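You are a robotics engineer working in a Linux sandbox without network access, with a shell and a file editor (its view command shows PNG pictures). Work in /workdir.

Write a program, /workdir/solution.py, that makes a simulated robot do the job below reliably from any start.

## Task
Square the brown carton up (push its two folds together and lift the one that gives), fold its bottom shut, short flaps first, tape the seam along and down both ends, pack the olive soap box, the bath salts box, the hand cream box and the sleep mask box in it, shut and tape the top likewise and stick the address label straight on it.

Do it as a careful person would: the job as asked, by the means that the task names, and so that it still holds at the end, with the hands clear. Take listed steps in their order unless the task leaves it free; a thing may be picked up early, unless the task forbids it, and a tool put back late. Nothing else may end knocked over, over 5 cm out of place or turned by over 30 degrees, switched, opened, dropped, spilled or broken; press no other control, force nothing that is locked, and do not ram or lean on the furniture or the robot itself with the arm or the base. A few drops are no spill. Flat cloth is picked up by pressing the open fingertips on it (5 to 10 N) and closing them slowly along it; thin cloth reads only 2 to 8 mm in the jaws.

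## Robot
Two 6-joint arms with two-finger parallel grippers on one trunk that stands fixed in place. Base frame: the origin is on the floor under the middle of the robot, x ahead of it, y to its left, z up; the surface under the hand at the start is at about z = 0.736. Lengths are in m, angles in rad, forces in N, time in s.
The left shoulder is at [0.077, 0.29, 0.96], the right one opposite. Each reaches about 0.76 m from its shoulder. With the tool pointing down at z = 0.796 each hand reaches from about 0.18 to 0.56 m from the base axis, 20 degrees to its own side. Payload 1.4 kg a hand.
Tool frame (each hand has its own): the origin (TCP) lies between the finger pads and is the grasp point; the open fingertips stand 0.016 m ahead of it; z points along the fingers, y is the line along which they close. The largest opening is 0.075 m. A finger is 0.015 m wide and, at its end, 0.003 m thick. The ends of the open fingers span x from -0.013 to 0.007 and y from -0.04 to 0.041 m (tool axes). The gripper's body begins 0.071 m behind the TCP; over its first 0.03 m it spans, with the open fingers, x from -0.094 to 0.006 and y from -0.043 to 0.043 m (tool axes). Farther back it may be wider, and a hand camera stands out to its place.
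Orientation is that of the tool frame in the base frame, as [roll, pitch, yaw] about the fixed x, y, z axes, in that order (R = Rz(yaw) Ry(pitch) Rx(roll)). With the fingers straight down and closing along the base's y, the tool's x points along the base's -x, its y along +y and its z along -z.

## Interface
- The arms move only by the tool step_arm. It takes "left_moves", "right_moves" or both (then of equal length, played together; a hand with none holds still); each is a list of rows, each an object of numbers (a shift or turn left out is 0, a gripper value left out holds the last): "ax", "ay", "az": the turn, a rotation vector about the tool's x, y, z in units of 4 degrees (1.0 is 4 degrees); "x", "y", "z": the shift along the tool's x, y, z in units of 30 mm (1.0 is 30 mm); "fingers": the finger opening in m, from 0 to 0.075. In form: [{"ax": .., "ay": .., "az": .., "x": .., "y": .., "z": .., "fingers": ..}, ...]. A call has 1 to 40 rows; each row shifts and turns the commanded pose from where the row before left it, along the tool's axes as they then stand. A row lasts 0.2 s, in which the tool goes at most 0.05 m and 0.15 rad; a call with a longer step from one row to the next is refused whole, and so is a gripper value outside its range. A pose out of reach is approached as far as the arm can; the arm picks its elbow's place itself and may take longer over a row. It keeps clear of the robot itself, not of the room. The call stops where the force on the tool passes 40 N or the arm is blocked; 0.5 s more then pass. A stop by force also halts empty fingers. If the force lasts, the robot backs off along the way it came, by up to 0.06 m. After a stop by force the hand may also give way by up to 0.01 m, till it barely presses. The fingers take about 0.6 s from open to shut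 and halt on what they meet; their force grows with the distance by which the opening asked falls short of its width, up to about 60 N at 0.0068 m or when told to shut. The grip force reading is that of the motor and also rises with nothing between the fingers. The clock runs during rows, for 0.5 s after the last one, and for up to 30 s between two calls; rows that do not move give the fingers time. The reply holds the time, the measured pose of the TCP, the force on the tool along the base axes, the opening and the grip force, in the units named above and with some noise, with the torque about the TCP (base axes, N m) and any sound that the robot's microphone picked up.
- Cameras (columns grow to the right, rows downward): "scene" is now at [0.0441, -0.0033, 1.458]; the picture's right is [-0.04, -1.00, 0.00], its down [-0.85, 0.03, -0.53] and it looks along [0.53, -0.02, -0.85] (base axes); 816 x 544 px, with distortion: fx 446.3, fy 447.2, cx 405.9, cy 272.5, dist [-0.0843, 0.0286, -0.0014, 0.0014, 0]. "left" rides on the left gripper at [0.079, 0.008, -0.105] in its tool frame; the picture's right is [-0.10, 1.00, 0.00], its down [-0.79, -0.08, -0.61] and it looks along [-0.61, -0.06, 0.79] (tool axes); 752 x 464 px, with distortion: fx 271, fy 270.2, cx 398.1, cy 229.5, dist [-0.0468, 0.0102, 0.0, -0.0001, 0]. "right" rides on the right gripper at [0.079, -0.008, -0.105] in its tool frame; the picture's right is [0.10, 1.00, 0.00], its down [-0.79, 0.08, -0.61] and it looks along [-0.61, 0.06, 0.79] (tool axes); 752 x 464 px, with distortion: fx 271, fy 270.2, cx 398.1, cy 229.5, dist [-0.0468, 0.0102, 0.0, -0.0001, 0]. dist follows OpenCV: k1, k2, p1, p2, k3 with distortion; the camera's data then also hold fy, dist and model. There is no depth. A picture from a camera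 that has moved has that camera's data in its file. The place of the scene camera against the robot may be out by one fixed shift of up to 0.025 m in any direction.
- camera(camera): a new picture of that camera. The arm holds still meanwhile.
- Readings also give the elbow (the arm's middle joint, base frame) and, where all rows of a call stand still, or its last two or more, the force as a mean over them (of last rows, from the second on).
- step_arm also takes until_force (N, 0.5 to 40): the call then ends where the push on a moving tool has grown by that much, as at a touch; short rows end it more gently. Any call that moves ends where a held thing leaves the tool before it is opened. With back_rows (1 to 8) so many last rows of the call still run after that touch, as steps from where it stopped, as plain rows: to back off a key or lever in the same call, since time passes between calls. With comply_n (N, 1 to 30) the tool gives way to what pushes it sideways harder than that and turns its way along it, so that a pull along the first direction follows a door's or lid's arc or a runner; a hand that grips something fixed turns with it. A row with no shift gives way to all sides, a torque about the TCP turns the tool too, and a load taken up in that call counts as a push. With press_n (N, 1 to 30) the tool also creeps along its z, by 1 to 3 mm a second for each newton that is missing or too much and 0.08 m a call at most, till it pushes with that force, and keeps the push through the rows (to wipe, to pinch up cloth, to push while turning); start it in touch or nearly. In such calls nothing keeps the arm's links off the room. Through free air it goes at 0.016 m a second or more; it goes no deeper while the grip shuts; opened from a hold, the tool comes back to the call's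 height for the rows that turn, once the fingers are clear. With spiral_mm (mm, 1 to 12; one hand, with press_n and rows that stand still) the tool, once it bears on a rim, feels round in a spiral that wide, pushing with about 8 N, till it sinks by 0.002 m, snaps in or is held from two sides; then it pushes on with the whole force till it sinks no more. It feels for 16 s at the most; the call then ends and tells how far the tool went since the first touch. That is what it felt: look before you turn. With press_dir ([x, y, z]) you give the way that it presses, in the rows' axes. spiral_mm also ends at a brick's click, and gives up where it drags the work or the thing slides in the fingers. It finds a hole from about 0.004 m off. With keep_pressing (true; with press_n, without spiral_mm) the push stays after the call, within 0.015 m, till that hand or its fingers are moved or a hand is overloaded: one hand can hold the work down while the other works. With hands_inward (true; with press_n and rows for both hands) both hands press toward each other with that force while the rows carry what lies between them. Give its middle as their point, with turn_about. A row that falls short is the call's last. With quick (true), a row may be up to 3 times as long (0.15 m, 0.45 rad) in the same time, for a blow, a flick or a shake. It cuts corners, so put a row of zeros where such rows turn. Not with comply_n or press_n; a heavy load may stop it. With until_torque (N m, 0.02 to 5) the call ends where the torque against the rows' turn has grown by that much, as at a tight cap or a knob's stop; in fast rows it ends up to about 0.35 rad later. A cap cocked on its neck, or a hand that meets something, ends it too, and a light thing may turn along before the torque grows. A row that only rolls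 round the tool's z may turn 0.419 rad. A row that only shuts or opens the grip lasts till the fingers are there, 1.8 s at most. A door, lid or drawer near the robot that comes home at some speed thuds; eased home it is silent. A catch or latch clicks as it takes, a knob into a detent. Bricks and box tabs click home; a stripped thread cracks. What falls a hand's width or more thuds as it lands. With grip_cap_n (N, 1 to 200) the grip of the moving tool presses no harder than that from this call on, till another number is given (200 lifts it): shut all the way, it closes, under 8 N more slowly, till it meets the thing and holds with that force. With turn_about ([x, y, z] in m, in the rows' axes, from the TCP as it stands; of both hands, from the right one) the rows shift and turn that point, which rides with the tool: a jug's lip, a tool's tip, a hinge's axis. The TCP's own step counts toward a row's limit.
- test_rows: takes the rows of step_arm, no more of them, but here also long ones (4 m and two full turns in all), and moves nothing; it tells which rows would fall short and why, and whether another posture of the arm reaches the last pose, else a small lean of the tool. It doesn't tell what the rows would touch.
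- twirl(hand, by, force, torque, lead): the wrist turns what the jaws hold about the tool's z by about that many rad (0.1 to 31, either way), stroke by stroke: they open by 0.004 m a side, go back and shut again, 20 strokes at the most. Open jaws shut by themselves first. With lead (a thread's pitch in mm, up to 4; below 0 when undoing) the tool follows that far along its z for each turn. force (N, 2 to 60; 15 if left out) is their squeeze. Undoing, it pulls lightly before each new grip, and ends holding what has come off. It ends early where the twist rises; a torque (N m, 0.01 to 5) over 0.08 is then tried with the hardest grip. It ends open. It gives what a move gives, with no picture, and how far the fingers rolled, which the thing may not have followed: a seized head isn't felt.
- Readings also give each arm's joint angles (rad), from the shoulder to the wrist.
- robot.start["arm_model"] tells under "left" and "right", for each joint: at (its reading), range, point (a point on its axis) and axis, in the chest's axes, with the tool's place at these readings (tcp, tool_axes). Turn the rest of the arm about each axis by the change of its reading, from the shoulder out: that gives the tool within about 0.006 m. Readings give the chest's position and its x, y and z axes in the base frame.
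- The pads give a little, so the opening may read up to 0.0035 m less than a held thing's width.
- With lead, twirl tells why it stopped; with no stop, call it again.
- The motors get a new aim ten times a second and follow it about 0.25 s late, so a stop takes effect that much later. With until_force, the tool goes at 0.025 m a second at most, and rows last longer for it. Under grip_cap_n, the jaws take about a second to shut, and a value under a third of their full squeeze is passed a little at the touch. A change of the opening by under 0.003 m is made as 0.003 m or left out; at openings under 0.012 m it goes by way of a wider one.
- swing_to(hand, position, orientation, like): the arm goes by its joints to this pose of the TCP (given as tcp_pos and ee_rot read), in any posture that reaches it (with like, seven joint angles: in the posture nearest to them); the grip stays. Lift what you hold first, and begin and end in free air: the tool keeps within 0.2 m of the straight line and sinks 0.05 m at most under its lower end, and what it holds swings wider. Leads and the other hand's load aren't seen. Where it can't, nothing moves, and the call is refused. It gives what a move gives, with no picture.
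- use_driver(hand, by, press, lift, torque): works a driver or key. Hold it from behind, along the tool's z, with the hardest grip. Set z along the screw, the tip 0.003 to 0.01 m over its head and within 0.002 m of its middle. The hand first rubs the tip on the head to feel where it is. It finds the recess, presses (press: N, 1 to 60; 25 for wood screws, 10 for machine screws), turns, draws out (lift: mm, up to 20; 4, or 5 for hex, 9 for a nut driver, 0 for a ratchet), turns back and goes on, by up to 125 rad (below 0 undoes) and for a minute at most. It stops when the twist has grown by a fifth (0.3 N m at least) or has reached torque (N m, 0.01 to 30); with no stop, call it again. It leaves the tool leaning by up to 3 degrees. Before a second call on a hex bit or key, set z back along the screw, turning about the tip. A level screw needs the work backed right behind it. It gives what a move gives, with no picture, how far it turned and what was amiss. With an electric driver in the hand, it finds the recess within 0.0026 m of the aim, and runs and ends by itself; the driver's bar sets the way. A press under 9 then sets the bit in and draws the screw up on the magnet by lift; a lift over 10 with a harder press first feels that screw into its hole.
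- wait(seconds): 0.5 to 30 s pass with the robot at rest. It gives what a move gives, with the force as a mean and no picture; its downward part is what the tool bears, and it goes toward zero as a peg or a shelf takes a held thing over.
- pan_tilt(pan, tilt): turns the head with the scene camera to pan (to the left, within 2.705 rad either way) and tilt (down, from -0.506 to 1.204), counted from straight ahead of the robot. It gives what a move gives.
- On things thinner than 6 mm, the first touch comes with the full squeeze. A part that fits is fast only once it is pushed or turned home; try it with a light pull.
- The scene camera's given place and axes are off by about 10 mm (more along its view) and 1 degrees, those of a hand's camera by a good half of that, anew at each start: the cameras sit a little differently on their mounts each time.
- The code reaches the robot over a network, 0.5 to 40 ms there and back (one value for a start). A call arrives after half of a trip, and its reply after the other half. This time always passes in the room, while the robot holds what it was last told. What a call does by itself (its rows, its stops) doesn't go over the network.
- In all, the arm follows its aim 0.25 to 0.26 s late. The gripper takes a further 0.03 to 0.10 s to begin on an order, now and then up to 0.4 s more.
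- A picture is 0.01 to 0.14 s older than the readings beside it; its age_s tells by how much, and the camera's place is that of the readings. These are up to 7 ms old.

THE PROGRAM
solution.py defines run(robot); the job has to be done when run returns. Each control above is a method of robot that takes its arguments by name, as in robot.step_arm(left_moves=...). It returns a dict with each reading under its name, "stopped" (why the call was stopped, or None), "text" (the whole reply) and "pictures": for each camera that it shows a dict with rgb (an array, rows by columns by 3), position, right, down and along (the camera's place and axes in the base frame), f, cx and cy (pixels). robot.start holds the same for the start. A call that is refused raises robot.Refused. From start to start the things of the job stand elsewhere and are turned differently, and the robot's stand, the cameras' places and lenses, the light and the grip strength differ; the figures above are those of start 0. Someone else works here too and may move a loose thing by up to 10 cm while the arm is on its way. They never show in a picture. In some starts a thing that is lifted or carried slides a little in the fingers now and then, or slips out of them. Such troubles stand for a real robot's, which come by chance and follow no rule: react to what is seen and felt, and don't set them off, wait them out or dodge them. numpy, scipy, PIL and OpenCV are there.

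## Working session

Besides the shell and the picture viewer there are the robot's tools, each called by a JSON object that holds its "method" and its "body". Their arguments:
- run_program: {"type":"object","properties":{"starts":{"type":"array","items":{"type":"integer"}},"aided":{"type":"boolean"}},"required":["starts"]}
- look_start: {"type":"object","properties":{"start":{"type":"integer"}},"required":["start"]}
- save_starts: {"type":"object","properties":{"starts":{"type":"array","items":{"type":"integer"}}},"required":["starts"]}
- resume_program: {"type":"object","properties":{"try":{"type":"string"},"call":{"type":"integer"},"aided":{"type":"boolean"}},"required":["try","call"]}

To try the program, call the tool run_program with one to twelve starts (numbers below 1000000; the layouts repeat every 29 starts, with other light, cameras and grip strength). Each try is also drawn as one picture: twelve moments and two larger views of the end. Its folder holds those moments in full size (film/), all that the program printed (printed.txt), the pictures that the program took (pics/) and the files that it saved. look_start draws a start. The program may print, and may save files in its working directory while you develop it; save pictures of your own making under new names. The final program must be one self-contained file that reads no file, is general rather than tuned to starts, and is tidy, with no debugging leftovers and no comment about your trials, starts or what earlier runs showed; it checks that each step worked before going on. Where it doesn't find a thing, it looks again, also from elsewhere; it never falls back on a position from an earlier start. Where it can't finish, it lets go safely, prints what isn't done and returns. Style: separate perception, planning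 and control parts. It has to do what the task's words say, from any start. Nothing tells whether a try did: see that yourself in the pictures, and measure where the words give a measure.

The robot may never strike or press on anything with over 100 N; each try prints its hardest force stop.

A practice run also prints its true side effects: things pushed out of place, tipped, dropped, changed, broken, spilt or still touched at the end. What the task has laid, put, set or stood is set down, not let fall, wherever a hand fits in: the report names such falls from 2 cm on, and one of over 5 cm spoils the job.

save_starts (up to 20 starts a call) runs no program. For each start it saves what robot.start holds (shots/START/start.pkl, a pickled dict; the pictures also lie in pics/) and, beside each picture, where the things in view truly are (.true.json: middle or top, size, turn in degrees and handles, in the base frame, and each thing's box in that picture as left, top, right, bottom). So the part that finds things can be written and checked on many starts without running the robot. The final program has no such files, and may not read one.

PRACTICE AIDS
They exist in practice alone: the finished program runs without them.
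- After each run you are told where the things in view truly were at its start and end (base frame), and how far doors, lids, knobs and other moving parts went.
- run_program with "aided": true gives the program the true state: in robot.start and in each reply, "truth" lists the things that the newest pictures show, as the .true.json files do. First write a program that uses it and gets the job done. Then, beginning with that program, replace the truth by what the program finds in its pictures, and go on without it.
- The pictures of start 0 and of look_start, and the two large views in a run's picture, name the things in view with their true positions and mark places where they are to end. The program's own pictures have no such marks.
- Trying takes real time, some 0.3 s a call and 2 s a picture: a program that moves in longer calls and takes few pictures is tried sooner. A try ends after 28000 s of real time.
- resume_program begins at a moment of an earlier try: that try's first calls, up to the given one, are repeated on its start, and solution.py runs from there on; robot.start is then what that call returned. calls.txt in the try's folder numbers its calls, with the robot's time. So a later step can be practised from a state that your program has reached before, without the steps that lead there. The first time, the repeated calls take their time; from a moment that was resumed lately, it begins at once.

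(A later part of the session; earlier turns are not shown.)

```bash
cd /workdir && wc -l src/* && cat tmp/dry1.txt | tail -40
```

```text
   325 src/00_base.py
   141 src/05_things.py
   240 src/10_control.py
   167 src/20_pictures.py
   139 src/30_calib.py
   177 src/35_outlines.py
   177 src/40_carton.py
    81 src/45_senses.py
   128 src/50_plan.py
   194 src/55_rehearse.py
   687 src/60_moves.py
    97 src/70_perform.py
   346 src/80_job.py
  2899 total
0 ok sim 109 cpu 7 
2 ok sim 110 cpu 10 
```

```bash
cd /workdir && cat src/60_moves.py
```

```text
# ======================================================================================
# Planning: the manoeuvres
# ======================================================================================
# In this part the angles of hands, flaps and the gun are in degrees, and forces in N.

FLAT_BALLS = filling(FLAT_HALF + 0.002, 0.025)
CARTON_BALLS, HANGING_BALLS = filling((0.122, 0.092, 0.0), 0.03), filling((0.15, 0.085, LONG_HINGE + FLAP), 0.03)
FEET = CORNERS[::2] * (0.1, 0.07, 0.0)


def slanting(frame, along, across=0.0, roll=0.0):
    """The tool rotation that points down, leaning toward a frame's x and y; unrolled, it closes along that y."""
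    return frame[1] @ rot_x(rad(across)) @ tool(0, along, roll)


def touching(frame, point, R, force=(0.0, 0.0, 0.0), at=TIP):
    """The tool pose that brings the fingertips to a point of a frame, and pushes with a force in its axes."""
    return pushing(holding(place(frame, point), R, at), frame[1] @ force)


def spot(do, height, *yaws):
    """A level pose between the arms, for the carton."""
    return vec(do.choose(0.3, 0.42, 0.62), do.choose(-0.32, -0.16, 0.0), height), rot_z(rad(do.choose(*yaws)))


def load_of(grip, balls, weight, centre=(0.0, 0.0, 0.0), point=None):
    """The load of a hand whose pose is `grip` in the frame of the thing that it holds."""
    return Load(np.column_stack([local(grip, balls[:, :3]), balls[:, 3]]), weight, local(grip, centre), TIP if point is None else local(grip, point))


def slide(do, box, way, points, look):
    """Slide a box through some poses under closed fingertips, which press on these points of its top, given as shares of its size."""
    pose, points = box[0], {hand: vec(*point, 1.0) * box[1] for hand, point in points.items()}
    R = {hand: tool(do.choose(-110, -15 - 45 * SIDE[hand], 80), do.choose(0, 20, 55), do.choose(-90, 0, 90)) for hand in points}

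    def tips(pose, lift, force, before=None):
        do.among([(pose, box[1])])
        drag = {hand: 0.4 * level(place(pose, points[hand]) - place(before, points[hand]) + 1e-6) if before else 0 * UP for hand in points}
        return {hand: pushing(touching(pose, points[hand] + lift * UP, R[hand]), force * (drag[hand] - UP)) for hand in points}

    do.mind(*(0.05 * (R[hand][2, 0] + 0.4 * abs(R[hand][2, 1]) + 0.25) for hand in points))   # the tips' camera side is slippery
    do.travel(0.0, **tips(pose, 0.025, 0))
    look()
    for force in (0, 4):
        do.move(0.012, **tips(pose, 0, force))
    for before, pose in zip([pose] + way, way):
        do.move(0.012, **tips(before, 0, 4, blend(before, pose, -0.1)))
        do.move(0.012, **tips(pose, 0, 4, before))
    for lift in (0, 0.03):
        do.move(0.012, **tips(pose, lift, 0))


def slide_carton(do, carton, box, way):
    points = {hand: (-SIDE[hand] * do.choose(0.2, 0.65, 0.85), do.choose(-0.7, 0.0, 0.7)) for hand in HANDS}
    slide(do, box, way, points, partial(do.see, "carton", carton))


# ---- Squaring the carton up

def shift_flat(do, carton, following):
    """Slide the flat carton to where a manoeuvre can follow."""
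    flat = flat_of(carton)
    goal = spot(do, flat[0][2], -120, -90, -60)
    bulge = vec(do.choose(-0.1, 0.0, 0.1), do.choose(-0.1, 0.0, 0.1), 0.0)
    way = [shifted(blend(flat, goal, t)[:2], 4 * t * (1 - t) * bulge) for t in np.linspace(0, 1, 6)[1:]]
    for pose in way:
        do.fit_in(pose, FLAT_BALLS, FEET * 0.6)
    slide_carton(do, carton, (flat, FLAT_HALF * (1, 1, 1.6)), way)
    do.ahead(following, carton.moved(flat, goal))
    return carton.moved(flat, goal)


def open_up(do, carton, depths):
    """Push the flat carton's folds together and lift the right one until the walls stand; gives it as it then lies.

    It gives only if the fingertips meet its folds just under their seams, by `depths`. So the hands lean, and each rests its
    idle finger on something: the right one on the carton, which tips its left fold up, and the left one on the table."""
    flat, across = flat_of(carton), {"left": do.choose(-8, 0, 28), "right": do.choose(-8, 0, 18)}
    heights = {"left": 0.0091 - depths["left"] - 0.008 * rad(abs(across["left"])), "right": 0.0048 + depths["right"]}     # tip over tip
    leans = {"left": [do.choose(28, 32, 36)] * 2, "right": [19, do.choose(19, 21, 30)]}
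    opening = {hand: heights[hand] / np.sin(rad(leans[hand][0])) / np.cos(rad(across[hand])) for hand in HANDS}
    offset, raised = dict.fromkeys(HANDS, np.zeros(3)), 0.0106 - depths["left"]

    def tip(hand, x, z=raised, force=(0, 0, 0), angle=0.0):
        R = slanting(flat, SIDE[hand] * np.interp(angle, (0, 7), leans[hand]), across[hand], -90)
        return shifted(touching(flat, (x, 0.0, z), R, force, TIP - opening[hand] / 2 * Y), offset[hand])

    def lift(angle, radius, force):
        x, _, z = vec((LONG - SHORT) / 2, 0.0, BOARD) + rot_y(-rad(angle)) @ (radius, 0.0, -0.008 * angle / 88)
        push = -force * unit((x + FLAT_HALF[0], 0.0, z - raised))
        do.among(lying(flat, rad(angle)).panels()[LEFT::4] if angle > 70 else [])
        do.move(0.008, left=tip("left", -0.192, force=(-push[0], 0, -2.5 - force / 15)), right=tip("right", x, z, push, angle))
        return x, z

    def slack():
        lags = do.see("lags", dict.fromkeys(HANDS, np.zeros(3)))
        return (lags["right"] - lags["left"]) @ flat[1][:, 0]

    do.among([(above(flat, BOARD), vec(*FLAT_HALF[:2], BOARD))])
    do.fit_in(flat, np.zeros((1, 4)), [(-0.23, -0.02, 0.0), (0.19, -0.02, 0.0)])
    do.travel(opening["left"], left=tip("left", -0.2, 0.05))
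    do.travel(opening["right"] + 0.012, right=tip("right", 0.19, 0.04))
    flat = flat_of(do.see("carton", carton))
    do.move(0.015, settle=HANDS, left=tip("left", -0.2, 0.03), right=tip("right", 0.19, 0.02))
    do.move(0.006, left=tip("left", -0.2, force=(0, 0, -3)), right=tip("right", 0.19, BOARD, (0, 0, -3.5)))
    do.grip(right=opening["right"])
    offset = do.see("lags", offset)
    offset = {**offset, "right": offset["right"] + flat[1][:, 0] * ((offset["left"] - offset["right"]) @ flat[1][:, 0])}
    flat = shifted(flat, -0.008 * flat[1][:, 0])
    do.move(0.004, left=tip("left", -0.192, force=(0, 0, -3)), right=tip("right", 0.189, BOARD, (-2, 0, -3)))
    do.move(0.004, left=tip("left", -0.192, force=(10, 0, -4)), right=tip("right", 0.19, BOARD, (-10, 0, -4.5)))
    lift(3, SHORT, 10)
    lift(7, SHORT, 10)
    before = slack()
    for stage in ((9, SHORT, 22), (15, SHORT, 22), (28, SHORT, 10)):
        lift(*stage)
    if slack() > before + 0.005:
        lift(2, SHORT, 10)
        do.move(0.008, left=[tip("left", -0.192), tip("left", -0.21, 0.045)], right=[tip("right", 0.19, BOARD), tip("right", 0.2, 0.04)])
        return lying(flat, carton.angle)
    for stage in ((40, 0.159, 4), (60, 0.158, 3), (75, 0.15, 2), (90, 0.148, 1.5)):
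        x, z = lift(*stage)
    do.among([])
    do.move(0.012, right=[tip("right", x + 0.02, z + 0.02, angle=90), tip("right", x + 0.125, z + 0.02, angle=90)])
    do.move(0.02, left=[tip("left", -0.205, 0.02, angle=90), tip("left", -0.215, 0.1, angle=90)])
    carton = lying(flat, rad(26))
    do.ahead(lift_and_shear, carton, {hand: flap_grip(do, hand) for hand in HANDS})
    return carton


def flap_grip(do, hand):
    """A hand's pose in the frame of the short flap that it holds by the free edge."""
    along = do.choose(-0.045, -0.03, 0.03) if hand == "left" else do.choose(-0.035, 0.0, 0.03)
    return vec(along, 0.0, FLAP - 0.022), tool(0, do.choose(-30, 0, 30), 180 * (hand == "left"))


def lift_and_shear(do, carton, grips):
    """Lift the lying carton by its short flaps, and shear it past square so that it will stay nearly square."""
    own = grips["left"][0], rot_x(rad(do.choose(64, 73, 78)) - carton.angle) @ grips["left"][1]
    outward = carton.pose[1][:, 2]
    do.among(carton.panels())
    do.travel(0.05, left=shifted(compose(carton.flap(LEFT), own), 0.025 * outward + 0.005 * UP))
    carton = do.see("carton", carton)
    first = compose(carton.flap(LEFT), own)
    do.among(carton.panels(but=[LEFT]))
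    do.move(0.015, settle=["left"], left=first)
    do.grip(left=0.028)
    do.among([])
    do.move(0.01, {"left": 0.0}, left=shifted(first, 0.04 * UP - 0.005 * outward))
    do.take("left", BOARD, Load(weight=0.5))

    middle = vec(do.choose(0.4, 0.46, 0.52), do.choose(-0.12, 0.0, 0.08), carton.wall(NEAR)[0][2] + do.choose(0.24, 0.27, 0.34))
    aloft = middle, rot_z(rad(do.choose(-20, 0, 20))) @ rot_y(-rad(do.choose(40, 55, 65))) @ rot_z(-SQUARE)
    held = Carton(aloft, rad(do.choose(38, 50, 65))).flap(LEFT)
    hanging = Carton(aloft, rad(62)).folded([LEFT], -17)
    lifted = compose(above(first, 0.22), invert(grips["left"]))
    for t in (0.6, 1.0):
        hanging = hanging.moved(hanging.flap(LEFT), blend(lifted, held, t))
        do.fit_in(hanging.pose, HANGING_BALLS)
    do.move(0.02, settle=["left"], left=[above(first, 0.22), compose(held, grips["left"])])
    hanging = do.see("hanging", hanging)

    second = compose(hanging.flap(RIGHT), grips["right"])
    do.among(hanging.panels())
    do.travel(0.06, right=backed(second, 0.055))
    do.move(0.015, settle=["right"], right=second)
    do.take("right", BOARD)
    do.among([])
    for angle, hold in ((70, 0), (100, 0), (134, 10), (82, 0)):
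        carton = Carton(aloft, rad(angle))
        do.move(0.015, hold=hold, **{hand: compose(carton.flap(END_WALL[hand]), grips[hand]) for hand in HANDS})
    return carton


def stand_up(do, carton):
    """Square the lying carton up in the air, and stand it on its lower flaps."""
    grips, height = {hand: flap_grip(do, hand) for hand in HANDS}, carton.wall(NEAR)[0][2] - BOARD / 2
    aloft = lift_and_shear(do, carton, grips)
    carton = Carton(spot(do, height + LONG_HINGE + FLAP, -110, -88, -65), aloft.angle)
    do.fit_in(carton.pose, CARTON_BALLS, FEET)
    do.fit_in(blend(aloft.pose, above(carton.pose, 0.07), 0.6), HANGING_BALLS)
    carried, down = (compose(carton.flap(RIGHT, UPPER, rad(angle)), grips["right"]) for angle in (-12, -4))
    do.bear("right", Load(weight=0.5, source=down))
    do.release("left", 0.04)
    do.move(0.02, left=backed(compose(aloft.flap(LEFT), grips["left"]), 0.06))
    do.among(aloft.panels())
    do.rest("left")
    do.among([])
    do.move(0.02, settle=["right"], right=[above(carried, 0.07), above(carried, 0.025)])
    do.move(0.008, right=[carried, pushing(down, -1.5 * UP)])
    do.release("right", 0.03)
    do.move(0.02, right=backed(down, 0.06))
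    do.ahead(tuck, carton, DEEPEST)
    return carton


# ---- Folding

DEEPEST = 135       # a flap that is bent in so far stays nearly level


def on_flap(carton, hand, angle, along, R, force):
    """The pose in which a hand pushes its short flap shut with its fingertips."""
    return touching(carton.flap(END_WALL[hand], UPPER, rad(angle)), (along, -BOARD / 2, 0.055), R, force * Y)


def bearing(pose, other):
    """A hand's pose in which it holds the carton against the push of the other one."""
    return pushing(pose, -push_of(other) * (1, 1, 0))


def tuck(do, carton, deepest):
    """Hold the right flap and bend the left one in between the long ones, which also keeps the carton square."""
    grip = vec(do.choose(-0.03, 0.0, 0.02), 0.0, FLAP - 0.022), tool(0, do.choose(-30, 0, 35))
    leans, across = (do.choose(25, 32, 50), 24), (do.choose(0, 25, 40), do.choose(0, 20, 40))
    along, deepest = do.choose(0.0, 0.015, 0.035), min(deepest, 120)

    def tip(angle, force):
        R = slanting(carton.pose, *(np.interp(angle, (70, 120), ends) for ends in (leans, across)), -90)
        return on_flap(carton, "left", angle, along, R, force)

    do.among(carton.panels())
    do.travel(0.04, right=backed(compose(carton.flap(RIGHT), grip), 0.055))
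    do.travel(0.0, left=tip(deg(carton.flaps[UPPER, LEFT]) - 30, 0))
    carton = do.see("carton", carton)
    do.among(carton.panels(but=ENDS))
    do.move(0.015, right=compose(carton.flap(RIGHT), grip))
    do.take("right", BOARD)
    first = deg(carton.flaps[UPPER, LEFT])
    do.move(0.01, left=tip(first, 0))
    for angles, force in (([first + 5], 1), ([first + 25], 3), (np.linspace(first + 40, deepest, 5), 4)):
        held, tips = compose(carton.flap(RIGHT), grip), [tip(angle, force) for angle in angles]
        do.move(0.008, hold=len(tips), left=tips, right=[bearing(held, pose) for pose in tips])
        carton = Carton(carton.pose, SQUARE, carton.flaps)
        do.among(carton.panels(but=ENDS))
    do.move(0.015, left=[tip(angle, 0) for angle in (95, 70, 40)], right=held)
    do.release("right", 0.03)
    do.move(0.02, right=backed(held, 0.055))
    do.ahead(fold_flaps, carton.folded([LEFT], 70), DEEPEST)
    return carton.folded([LEFT], 70)


def long_flap_grip(carton, hand, tilt, angle, force=0.0):
    """The pose in which a hand holds its long flap by the corner at its own end of the carton."""
    grip = vec(-0.1, 0.0, 0.07), tool(0, 90 - tilt, 90 - 90 * SIDE[hand])
    return pushing(compose(carton.flap(SIDE_WALL[hand], UPPER, rad(angle)), grip), -force * UP)


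def fold_flaps(do, carton, deepest):
    """Fold the right flap and then the long ones. The left hand ends holding the near flap, which stands half open."""
    tilt = {"left": do.choose(10, 25, 45), "right": do.choose(25, 45, 65)}
    first = deg(carton.flaps[UPPER])

    def grip(hand, angle=None, force=0.0):
        return long_flap_grip(carton, hand, tilt[hand], deg(carton.flaps[UPPER, SIDE_WALL[hand]]) if angle is None else angle, force)

    def approach(hand, twist):
        R = grip(hand, deg(carton.flaps[UPPER, SIDE_WALL[hand]]) + twist)[1]
        do.among(carton.panels())
        do.travel(0.04, **{hand: (backed(grip(hand), 0.05)[0], R)})
        return R

    def seize(hand, R):
        do.among(carton.panels(but=ENDS + (SIDE_WALL[hand],)))
        do.move(0.015, **{hand: (grip(hand)[0], R)})
        do.take(hand, BOARD)

    def bend(hand):
        do.move(0.02, **{hand: [grip(hand, angle, 2) for angle in np.linspace(first[SIDE_WALL[hand]] + 10, 45, 3)]})

    R = approach("left", do.choose(-5, 0, 5))
    carton = do.see("carton", carton)
    seize("left", R)
    if first[RIGHT] < 60:
        leans, across, along = (do.choose(43, 50, 60), do.choose(28, 35, 55)), do.choose(-15, 0, 30), do.choose(-0.03, -0.02, 0.02)

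        def tip(angle, force):
            return on_flap(carton, "right", angle, along, slanting(carton.pose, -np.interp(angle, (20, 70), leans), across, 180), force)

        do.among(carton.panels(but=[NEAR]))
        do.travel(0.0, right=tip(first[RIGHT] - 22, 0))
        do.among(carton.panels(but=ENDS + (NEAR,)))
        for tips in ([tip(first[RIGHT], 0), tip(first[RIGHT] + 20, 3), tip(first[RIGHT] + 42, 4)],
                     [tip(angle, 4) for angle in np.linspace(first[RIGHT] + 55, deepest, 4)]):
            do.move(0.01, hold=len(tips), right=tips, left=[bearing(grip("left"), pose) for pose in tips])
        do.move(0.02, right=[tip(angle, 0) for angle in np.linspace(deepest - 15, 40, 4)], left=grip("left"))
< truncated lines 289-346 >
...(around)
    return gun


def lay_gun(do, gun, grip, around=()):
    do.move(0.012, right=compose(gun, grip))
    do.release("right", 0.035)
    do.among(within_frame(gun, GUN_BOXES) + list(around))
    do.move(0.025, right=above(compose(gun, grip), 0.07))


def move_gun(do, gun, goal):
    """Lay the gun in another pose near by."""
    grip = vec(-0.075, HANDLE[0][0][1], -0.003), tool(0, do.choose(-5, 5, 40))
    gun, lift = take_gun(do, gun, grip), do.choose(0.01, 0.015, 0.1)
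    do.move(0.012, right=[above(compose(blend(gun, goal, t), grip), lift) for t in (0.0, 0.5, 1.0)])
    lay_gun(do, goal, grip)
    return goal


def taping_grip(do):
    """The right hand's pose on the gun for taping; the wrist reaches it only if the gun lies well turned to the left."""
    return vec(-0.06, HANDLE[0][0][1], -0.003), tool(180, do.choose(-15, 0, 8))


def tape(do, carton, gun):
    grip = taping_grip(do)
    gun = take_gun(do, gun, grip, carton.panels())
    do.move(0.025, right=above(compose(gun, grip), 0.08))
    carton, grip = run_tape(do, carton, grip)
    do.travel(right=above(compose(gun, grip), 0.05))
    lay_gun(do, gun, grip, carton.panels())
    return carton


def run_tape(do, carton, grip):
    """Press the long flaps shut and tape up the right end, along the seam and down the left end, where the blade cuts."""
    wall, top = END + 0.0125, TOP + 0.0125

    def roller(x, z, elevation, force=(0.0, 0.0, 0.0)):
        pose = holding((x, 0.0, z), rot_y(rad(elevation)) @ rot_x(SQUARE), ROLLER)
        return pushing(compose(compose(carton.pose, pose), grip), carton.pose[1] @ force)

    def roll(*where, **left):
        do.move(0.008, steer=["right"], right=roller(*where), **left)

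    rising, falling = do.choose(100, 108, 114), do.choose(34, 40, 43)
    do.among(carton.panels())
    do.bear("right", gun_load(grip))
    do.travel(right=roller(wall + 0.035, 0.01, rising))
    grip = do.see("gun_grip", grip)
    do.bear("right", gun_load(grip))

    press = partial(touching, carton.pose, R=slanting(carton.pose, do.choose(35, 45, 60)))
    do.travel(OPEN, left=press((-0.075, 0.0, TOP + 0.08)))
    do.see("carton", carton)
    do.among(carton.panels(but=ENDS + SIDES))
    shut = carton.shut(UPPER)
    do.move(0.012, left=press((-0.075, 0.0, TOP + (0.0 if shut else 0.04)), force=(0, 0, 0 if shut else -5)))
    do.move(0.012, {"left": 0.035}, left=press((-0.075, 0.0, TOP), force=(0, 0, -12)))
    carton = do.see("carton", carton.folded(ENDS + SIDES, 90))
    do.among(carton.panels())

    do.move(0.015, settle=["right"], right=roller(wall + 0.012, -0.003, rising))
    roll(wall, -0.003, rising, -5 * X, left=press((-0.075, 0.0, TOP), force=(3, 0, -12)))
    roll(wall, 0.022, rising, -5 * X)
    roll(wall, 0.042, rising, -4 * X)
    roll(wall, top + 0.004, 104, left=press((-0.075, 0.0, TOP), force=(0, 0, -12)))
    roll(0.097, top + 0.004, 100)
    roll(0.097, top, 98, -7 * UP)
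    roll(0.06, top, 90, -7 * UP)

    do.move(0.025, left=press((-0.115, 0.0, TOP + 0.05)))
    R = carton.pose[1] @ tool(do.choose(-90, -35, 20), do.choose(20, 50, 62), do.choose(-100, -25, 50))
    steady = partial(touching, carton.pose, (do.choose(-0.09, -0.06, 0.05), do.choose(0.05, 0.06, 0.066), TOP), R)
    do.travel(0.0, left=above(backed(steady(), 0.03), 0.01))
    for x in (0.02, -0.03, -0.07):
        roll(x, top, 80 + 200 * x, -7 * UP)
    do.move(0.012, left=[steady(), steady((0, 0, -12))])
    roll(-0.102, top, 62, -6 * UP)
    roll(-0.104, top + 0.002, 62)
    roll(-wall - 0.006, top + 0.002, 55)
    roll(-wall - 0.006, 0.04, falling)
    for z, elevation in ((0.04, falling), (0.018, falling), (-0.003, falling), (-0.003, 52), (-0.003, 58)):
        roll(-wall, z, elevation, 4.5 * X, left=steady((-3, 0, -12)))
    roll(-wall - 0.03, -0.003, 56, left=steady((0, 0, -10)))
    do.move(0.02, left=[steady(), above(backed(steady(), 0.03), 0.01)])
    do.rest("left")
    return carton, grip


# ---- Carrying the carton

def carry(do, carton, way, spins):
    """Pinch the carton's end walls between the closed fingertips, and lead the point between them through level or rolled poses."""
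    R = {hand: slanting((None, np.eye(3)), SIDE[hand] * do.choose(35, 50, 66), do.choose(*spins), do.choose(-105, -90, -75)) for hand in HANDS}

    def tips(pose, gap, force, down=0.0):
        return {hand: touching(pose, -SIDE[hand] * (END + gap) * X, pose[1] @ R[hand], SIDE[hand] * force * X - down * pose[1][2]) for hand in HANDS}

    do.among(carton.panels())
    do.travel(0.0, **tips(way[0], 0.025, 0))
    do.see("carton", carton)
    do.move(0.01, **tips(way[0], 0, 0))
    do.move(0.01, **tips(way[0], 0, 11))
    do.among([])
    for pose in way[1:-1]:
        do.move(0.015, **tips(pose, 0, 11, -0.5))
    for gap, force, down in ((0, 11, 1.5), (0, 0, 0), (0.025, 0, 0)):
        do.move(0.01, **tips(way[-1], gap, force, down))


def roll_over(do, carton, height, lifts):
    """Roll the carton a quarter turn away from the robot, at these heights over the table."""
    start = place(carton.pose, -0.012 * UP), rot_z(heading(carton.pose[1][:, 0]))
    goal = spot(do, height, -115, -88, -60)
    way = [compose(blend((vec(*start[0][:2], height), start[1]), goal, t), (lift * UP, rot_x(-rad(angle))))
           for t, angle, lift in zip((0.4, 1, 1, 1), (10, 45, 80, 88), lifts)]
    carry(do, carton, [start] + way, (35, 65, 95))
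    carton = carton.moved(start, compose(goal, (lifts[-1] * UP, rot_x(-SQUARE))))
    do.fit_in(above(goal, 0.03), CARTON_BALLS, FEET)
    do.fit_in((place(carton.pose, -0.045 * UP), goal[1]), CARTON_BALLS, [(0.0, 0.05, 0.0)])
    return carton


def lay_down(do, carton, height):
    carton = roll_over(do, carton, height, (0.15, 0.155, 0.11, 0.084))
    do.ahead(roll_over, carton, height, (0.11, 0.118, 0.09, 0.0645))
    return carton


def set_upright(do, carton, height, following):
    carton = roll_over(do, carton, height, (0.11, 0.118, 0.09, 0.0645)).inverted()
    do.ahead(following, carton)
    return carton


def shift_shut(do, carton, following):
    """Slide the carton, whose upper end is shut, to where a manoeuvre can follow."""
    goal = spot(do, carton.pose[0][2], -115, -80, -35)
    way = [blend(carton.pose, goal, t)[:2] for t in (1 / 3, 2 / 3, 1)]
    for pose in way:
        do.fit_in(pose, CARTON_BALLS, FEET)
    slide_carton(do, carton, (carton.pose, vec(END, SHORT / 2 + BOARD, TOP)), way)
    do.ahead(following, carton.at(goal))
    return carton.at(goal)


def shift_open(do, carton, following):
    """Carry the open carton to where a manoeuvre can follow."""
    start = above(carton.pose, 0.01)
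    goal = spot(do, start[0][2], -115, -80, -35)
    way = [blend(start, goal, t)[:2] for t in np.linspace(0, 1, 4)]
    carry(do, carton, [start] + [above(pose, 0.01) for pose in way] + [goal], (-10, 30, 80))
    for pose in way[1:]:
        do.fit_in(above(pose, -0.01), CARTON_BALLS, FEET)
    carton = carton.at(above(goal, -0.01))
    do.ahead(following, carton)
    return carton


# ---- Packing

QUARTERS = ((-1, 1), (1, 1), (-1, -1), (1, -1))
GENTLE = 14


def box_grip(do, half, *leans):
    """A hand's pose on one of the goods, which it holds across its width."""
    return holding((do.choose(-1, 0, 1) * (half[0] - 0.016), 0.0, max(half[2] - 0.024, 0.006 - half[2])), tool(0, do.choose(*leans)))


def pick_box(do, hand, name, box, grip, around):
    """Take one of the goods. The fingers may come at it askew and nudge its neighbours, and draw it out sideways."""
    (pose, half), opening = box, min(2 * box[1][1] + 0.024, OPEN)
    askew = compose((do.choose(-0.5, 0.0, 0.5) * (opening / 2 - half[1]) * Y, rot_x(rad(do.choose(-12, 0, 12)))), grip)
    aside = vec(do.choose(-0.05, 0.0, 0.05), do.choose(-0.05, 0.0, 0.05), 0.0)

    def at(shift, height):
        return compose(pose, shifted(askew, shift + height * UP))

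    do.among([box] + around)
    do.travel(opening, **{hand: at(aside * X, 0.06)})
    pose = do.see("box", pose, name, half, hand)
    do.among([(pose, half)] + around)
    do.mind(2 * box_gaps(stacked(around), place(at(0, 0), TIP + np.outer((-1, 1), opening / 2 * Y))).min() - 0.006)
    do.move(0.02, settle=[hand], **{hand: at(0.8 * aside * X, 0.04)})
    do.move(0.012, **{hand: at(0, 0)})
    do.take(hand, 2 * half[1], load_of(grip, filling(half, 0.012), 1.0), GENTLE)
    do.among(around)
    do.move(0.02, **{hand: [at(0.8 * aside, 0.018), at(aside, 0.05)]})


def put_box(do, hand, box, grip, entry, around, look=lambda: None):
    """Bring a box down from a height to its place, and let go of it. It may come down on an edge, and rock flat."""
    tilt = rad(do.choose(-26, 0, 26))
    pose = compose(box[0], compose(((0.003 + abs(tilt) * box[1][1]) * UP, rot_x(tilt)), grip))
    over = (pose[0] + (do.choose(-0.04, 0.0, 0.04), do.choose(-0.04, 0.0, 0.04), entry),
            turn(rad([do.choose(-25, 0, 25), do.choose(-25, 0, 25), 0.0])) @ pose[1])
    way = [(pose[0] + (over[0] - pose[0]) * (t * t, t * t, t), blend(pose, over, t * t)[1]) for t in (1.0, 0.75, 0.5, 0.3, 0.15)]
    do.among(around)
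    do.travel(**{hand: over})
    look()
    try:
        do.move(0.015, settle=[hand], **{hand: way[1:3]})
        do.move(0.01, **{hand: way[3:] + [pose]})
        do.release(hand, 0.009)
    finally:
        do.withdraw(hand, way[::-1])


def put_in(do, hand, half, grip, carton, packed, loose=()):
    """Set a box down in the next quarter of the carton; it and those packed before are given in the carton's frame.

    The far row goes close to its wall, and gives way up to that when the fingers bring the near row."""
    quarter = QUARTERS[len(packed)]
    x = half[0] + do.choose(0.003, 0.008, 0.015)
    y = SHORT / 2 - half[1] - do.choose(0.007, 0.009, 0.012) if quarter[1] > 0 else do.choose(-0.04, -0.025, -0.005)
    box = (vec(quarter[0] * x, y, half[2] - SHORT_HINGE + BOARD / 2), rot_z(np.pi * (quarter[0] > 0))), half
    walls = [(compose(pose, (-0.034 * Y, np.eye(3))), size + (0.0, 0.03, 0.0)) for pose, size in carton.panels()[:8]]
    do.mind(1.0, *(box_gaps(stacked([other]), corners((box[0], half + 0.002 * Y))).min() for other in packed))

    def look():
        do.see("carton", carton)
        do.among(walls + within_frame(carton.pose, [(shifted(pose, 0.008 * Y * (pose[0][1] > 0)), size) for pose, size in packed]))

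    put_box(do, hand, within_frame(carton.pose, [box])[0], grip, 0.19, carton.panels() + list(loose), look)
    return box


def try_packing(do, carton, halves, hand, packed=()):
    """A rehearsal of packing boxes of these half sizes. The right hand needs room beside the carton, where it is handed them."""
    do.mind(-0.1 * (carton.pose[0][1] + 0.16) if hand == "right" else 1.0)
    for half in halves:
        do.take(hand, 2 * half[1])
        packed = [*packed, put_in(do, hand, half, box_grip(do, half, -30, -10, 20), carton, packed)]


def pack(do, carton, hand, name, box, packed, loose):
    grip = box_grip(do, box[1], -30, -10, 20)
    pick_box(do, hand, name, box, grip, carton.panels() + loose)
    return put_in(do, hand, box[1], grip, carton, packed, loose)


def move_box(do, hand, name, box, goal, around):
    grip = box_grip(do, box[1], -40, 0, 45)
    pick_box(do, hand, name, box, grip, around)
    put_box(do, hand, (goal, box[1]), grip, 0.06, around)
    return goal


def draw_box(do, hand, name, box):
    """Slide one of the goods out of a tight spot, to where it can be taken."""
    shift = vec(do.choose(-0.2, -0.06, 0.1), do.choose(-0.12, 0.0, 0.12), 0.0)
    way = [shifted(box[0], t * shift) for t in (0.3, 0.65, 1.0)]
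    for pose in way:
        do.fit_in(pose, filling(box[1] - 0.008, 0.008), CORNERS[::2] * box[1])
    slide(do, box, way, {hand: (0.0, 0.0)}, partial(do.see, "box", box[0], name, box[1], hand))
    do.ahead(lambda do: pick_box(do, hand, name, (way[-1], box[1]), box_grip(do, box[1], -40, 0, 45), TRUNK))
    return way[-1]


# ---- Labelling

LABEL_SPOT = vec(0.0, -0.037, TOP), np.eye(3)
LABEL_LOAD = Load(np.array([(0.0, 0.0, 0.075, 0.05)]))


def pinch(label, hold, x, z, pitch):
    """The left hand's pose at the label's free end; `hold` is its turn and its offset across the label."""
    return compose(label, holding((x, hold[1], z), tool(hold[0], pitch, 90)))


def take_label(do, carton, label):
    """Peel the label off its feeder by its free end; gives the hold on it."""
    hold, pitch = (do.choose(-25, 0, 25), do.choose(-0.015, 0.0, 0.015)), do.choose(52, 65, 75)
    do.mind(0.25 * (box_gaps(stacked([carton.bounds()]), place(label, [(-0.13, -0.03, 0.0)])).min() - 0.05))
    do.among(carton.panels() + within_frame(label, [FEEDER]))
    do.travel(0.036, left=pinch(label, hold, -0.075, 0.002, pitch))
    at = partial(pinch, do.see("label", label), hold, pitch=pitch)
    do.move(0.012, settle=["left"], left=[at(-0.07, -0.003), at(-0.039, -0.003)])
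    do.take("left", 0.0)
    do.move(0.008, left=[at(-0.044, 0.017), at(-0.059, 0.057)])
    do.move(0.015, left=at(-0.099, 0.137))
    do.bear("left", LABEL_LOAD)
    do.ahead(lay_label, carton, hold)
    return hold


def dabbing(do):
    """The right hand's rotation for dabbing, in the label's axes."""
    return tool(do.choose(-22, 0, 22), -do.choose(5, 25, 45), 180)


def dabs(label, R, *places):
    """The right hand's poses as it dabs the label down at some places along it."""
    return [touching(label, (x, 0.0, z), label[1] @ R, -force * UP) for x in places for z, force in ((0.014, 0), (0, 0), (0, 7), (0.014, 0))]


def lay_label(do, carton, hold):
    """Lay the label on the near half of the top and dab its far end down."""
    pitch, R = do.choose(52, 60, 66), dabbing(do)

    def goal():
        return compose(carton.pose, LABEL_SPOT)

    def at(*points):
        return [pinch(goal(), hold, x, z, pitch) for x, z in points]

    do.among(carton.panels())
    do.bear("left", LABEL_LOAD)
    do.travel(0.045, right=above(dabs(goal(), R, 0.12)[0], 0.035))
    do.travel(left=at((-0.013, 0.11))[0])
    carton = do.see("carton", carton)
    do.bear("left", Load())
    do.move(0.01, left=at((-0.013, 0.062), (-0.029, 0.04), (-0.038, 0.012)))
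    do.move(0.015, right=dabs(goal(), R, 0.04, 0.015)[:-1])
    do.release("left", 0.014)
    do.move(0.01, left=at((-0.075, 0.018), (-0.13, 0.06)))
    do.move(0.015, right=above(dabs(goal(), R, 0.015)[0], 0.03))


def smooth_label(do, carton, label):
    way = dabs(label, dabbing(do), 0.045, 0.022, 0.0, -0.022, -0.045)
    do.among(carton.panels())
    do.travel(0.045, right=above(way[0], 0.02))
    do.see("carton", carton)
    do.move(0.015, right=way + [above(way[-1], 0.02)])


# ---- Getting clear after a trouble

def back_off(do, hand, pose, work):
    """Lift a hand from where it is."""
    back = backed(pose, do.choose(0.0, 0.04, 0.06))
    do.among(work)
    do.move(0.015, **{hand: [back, above(back, do.choose(0.0, 0.05, 0.06))]})


def put_back(do, hand, source):
    do.travel(**{hand: above(source, 0.06)})
    do.move(0.012, **{hand: above(source, 0.002)})
```

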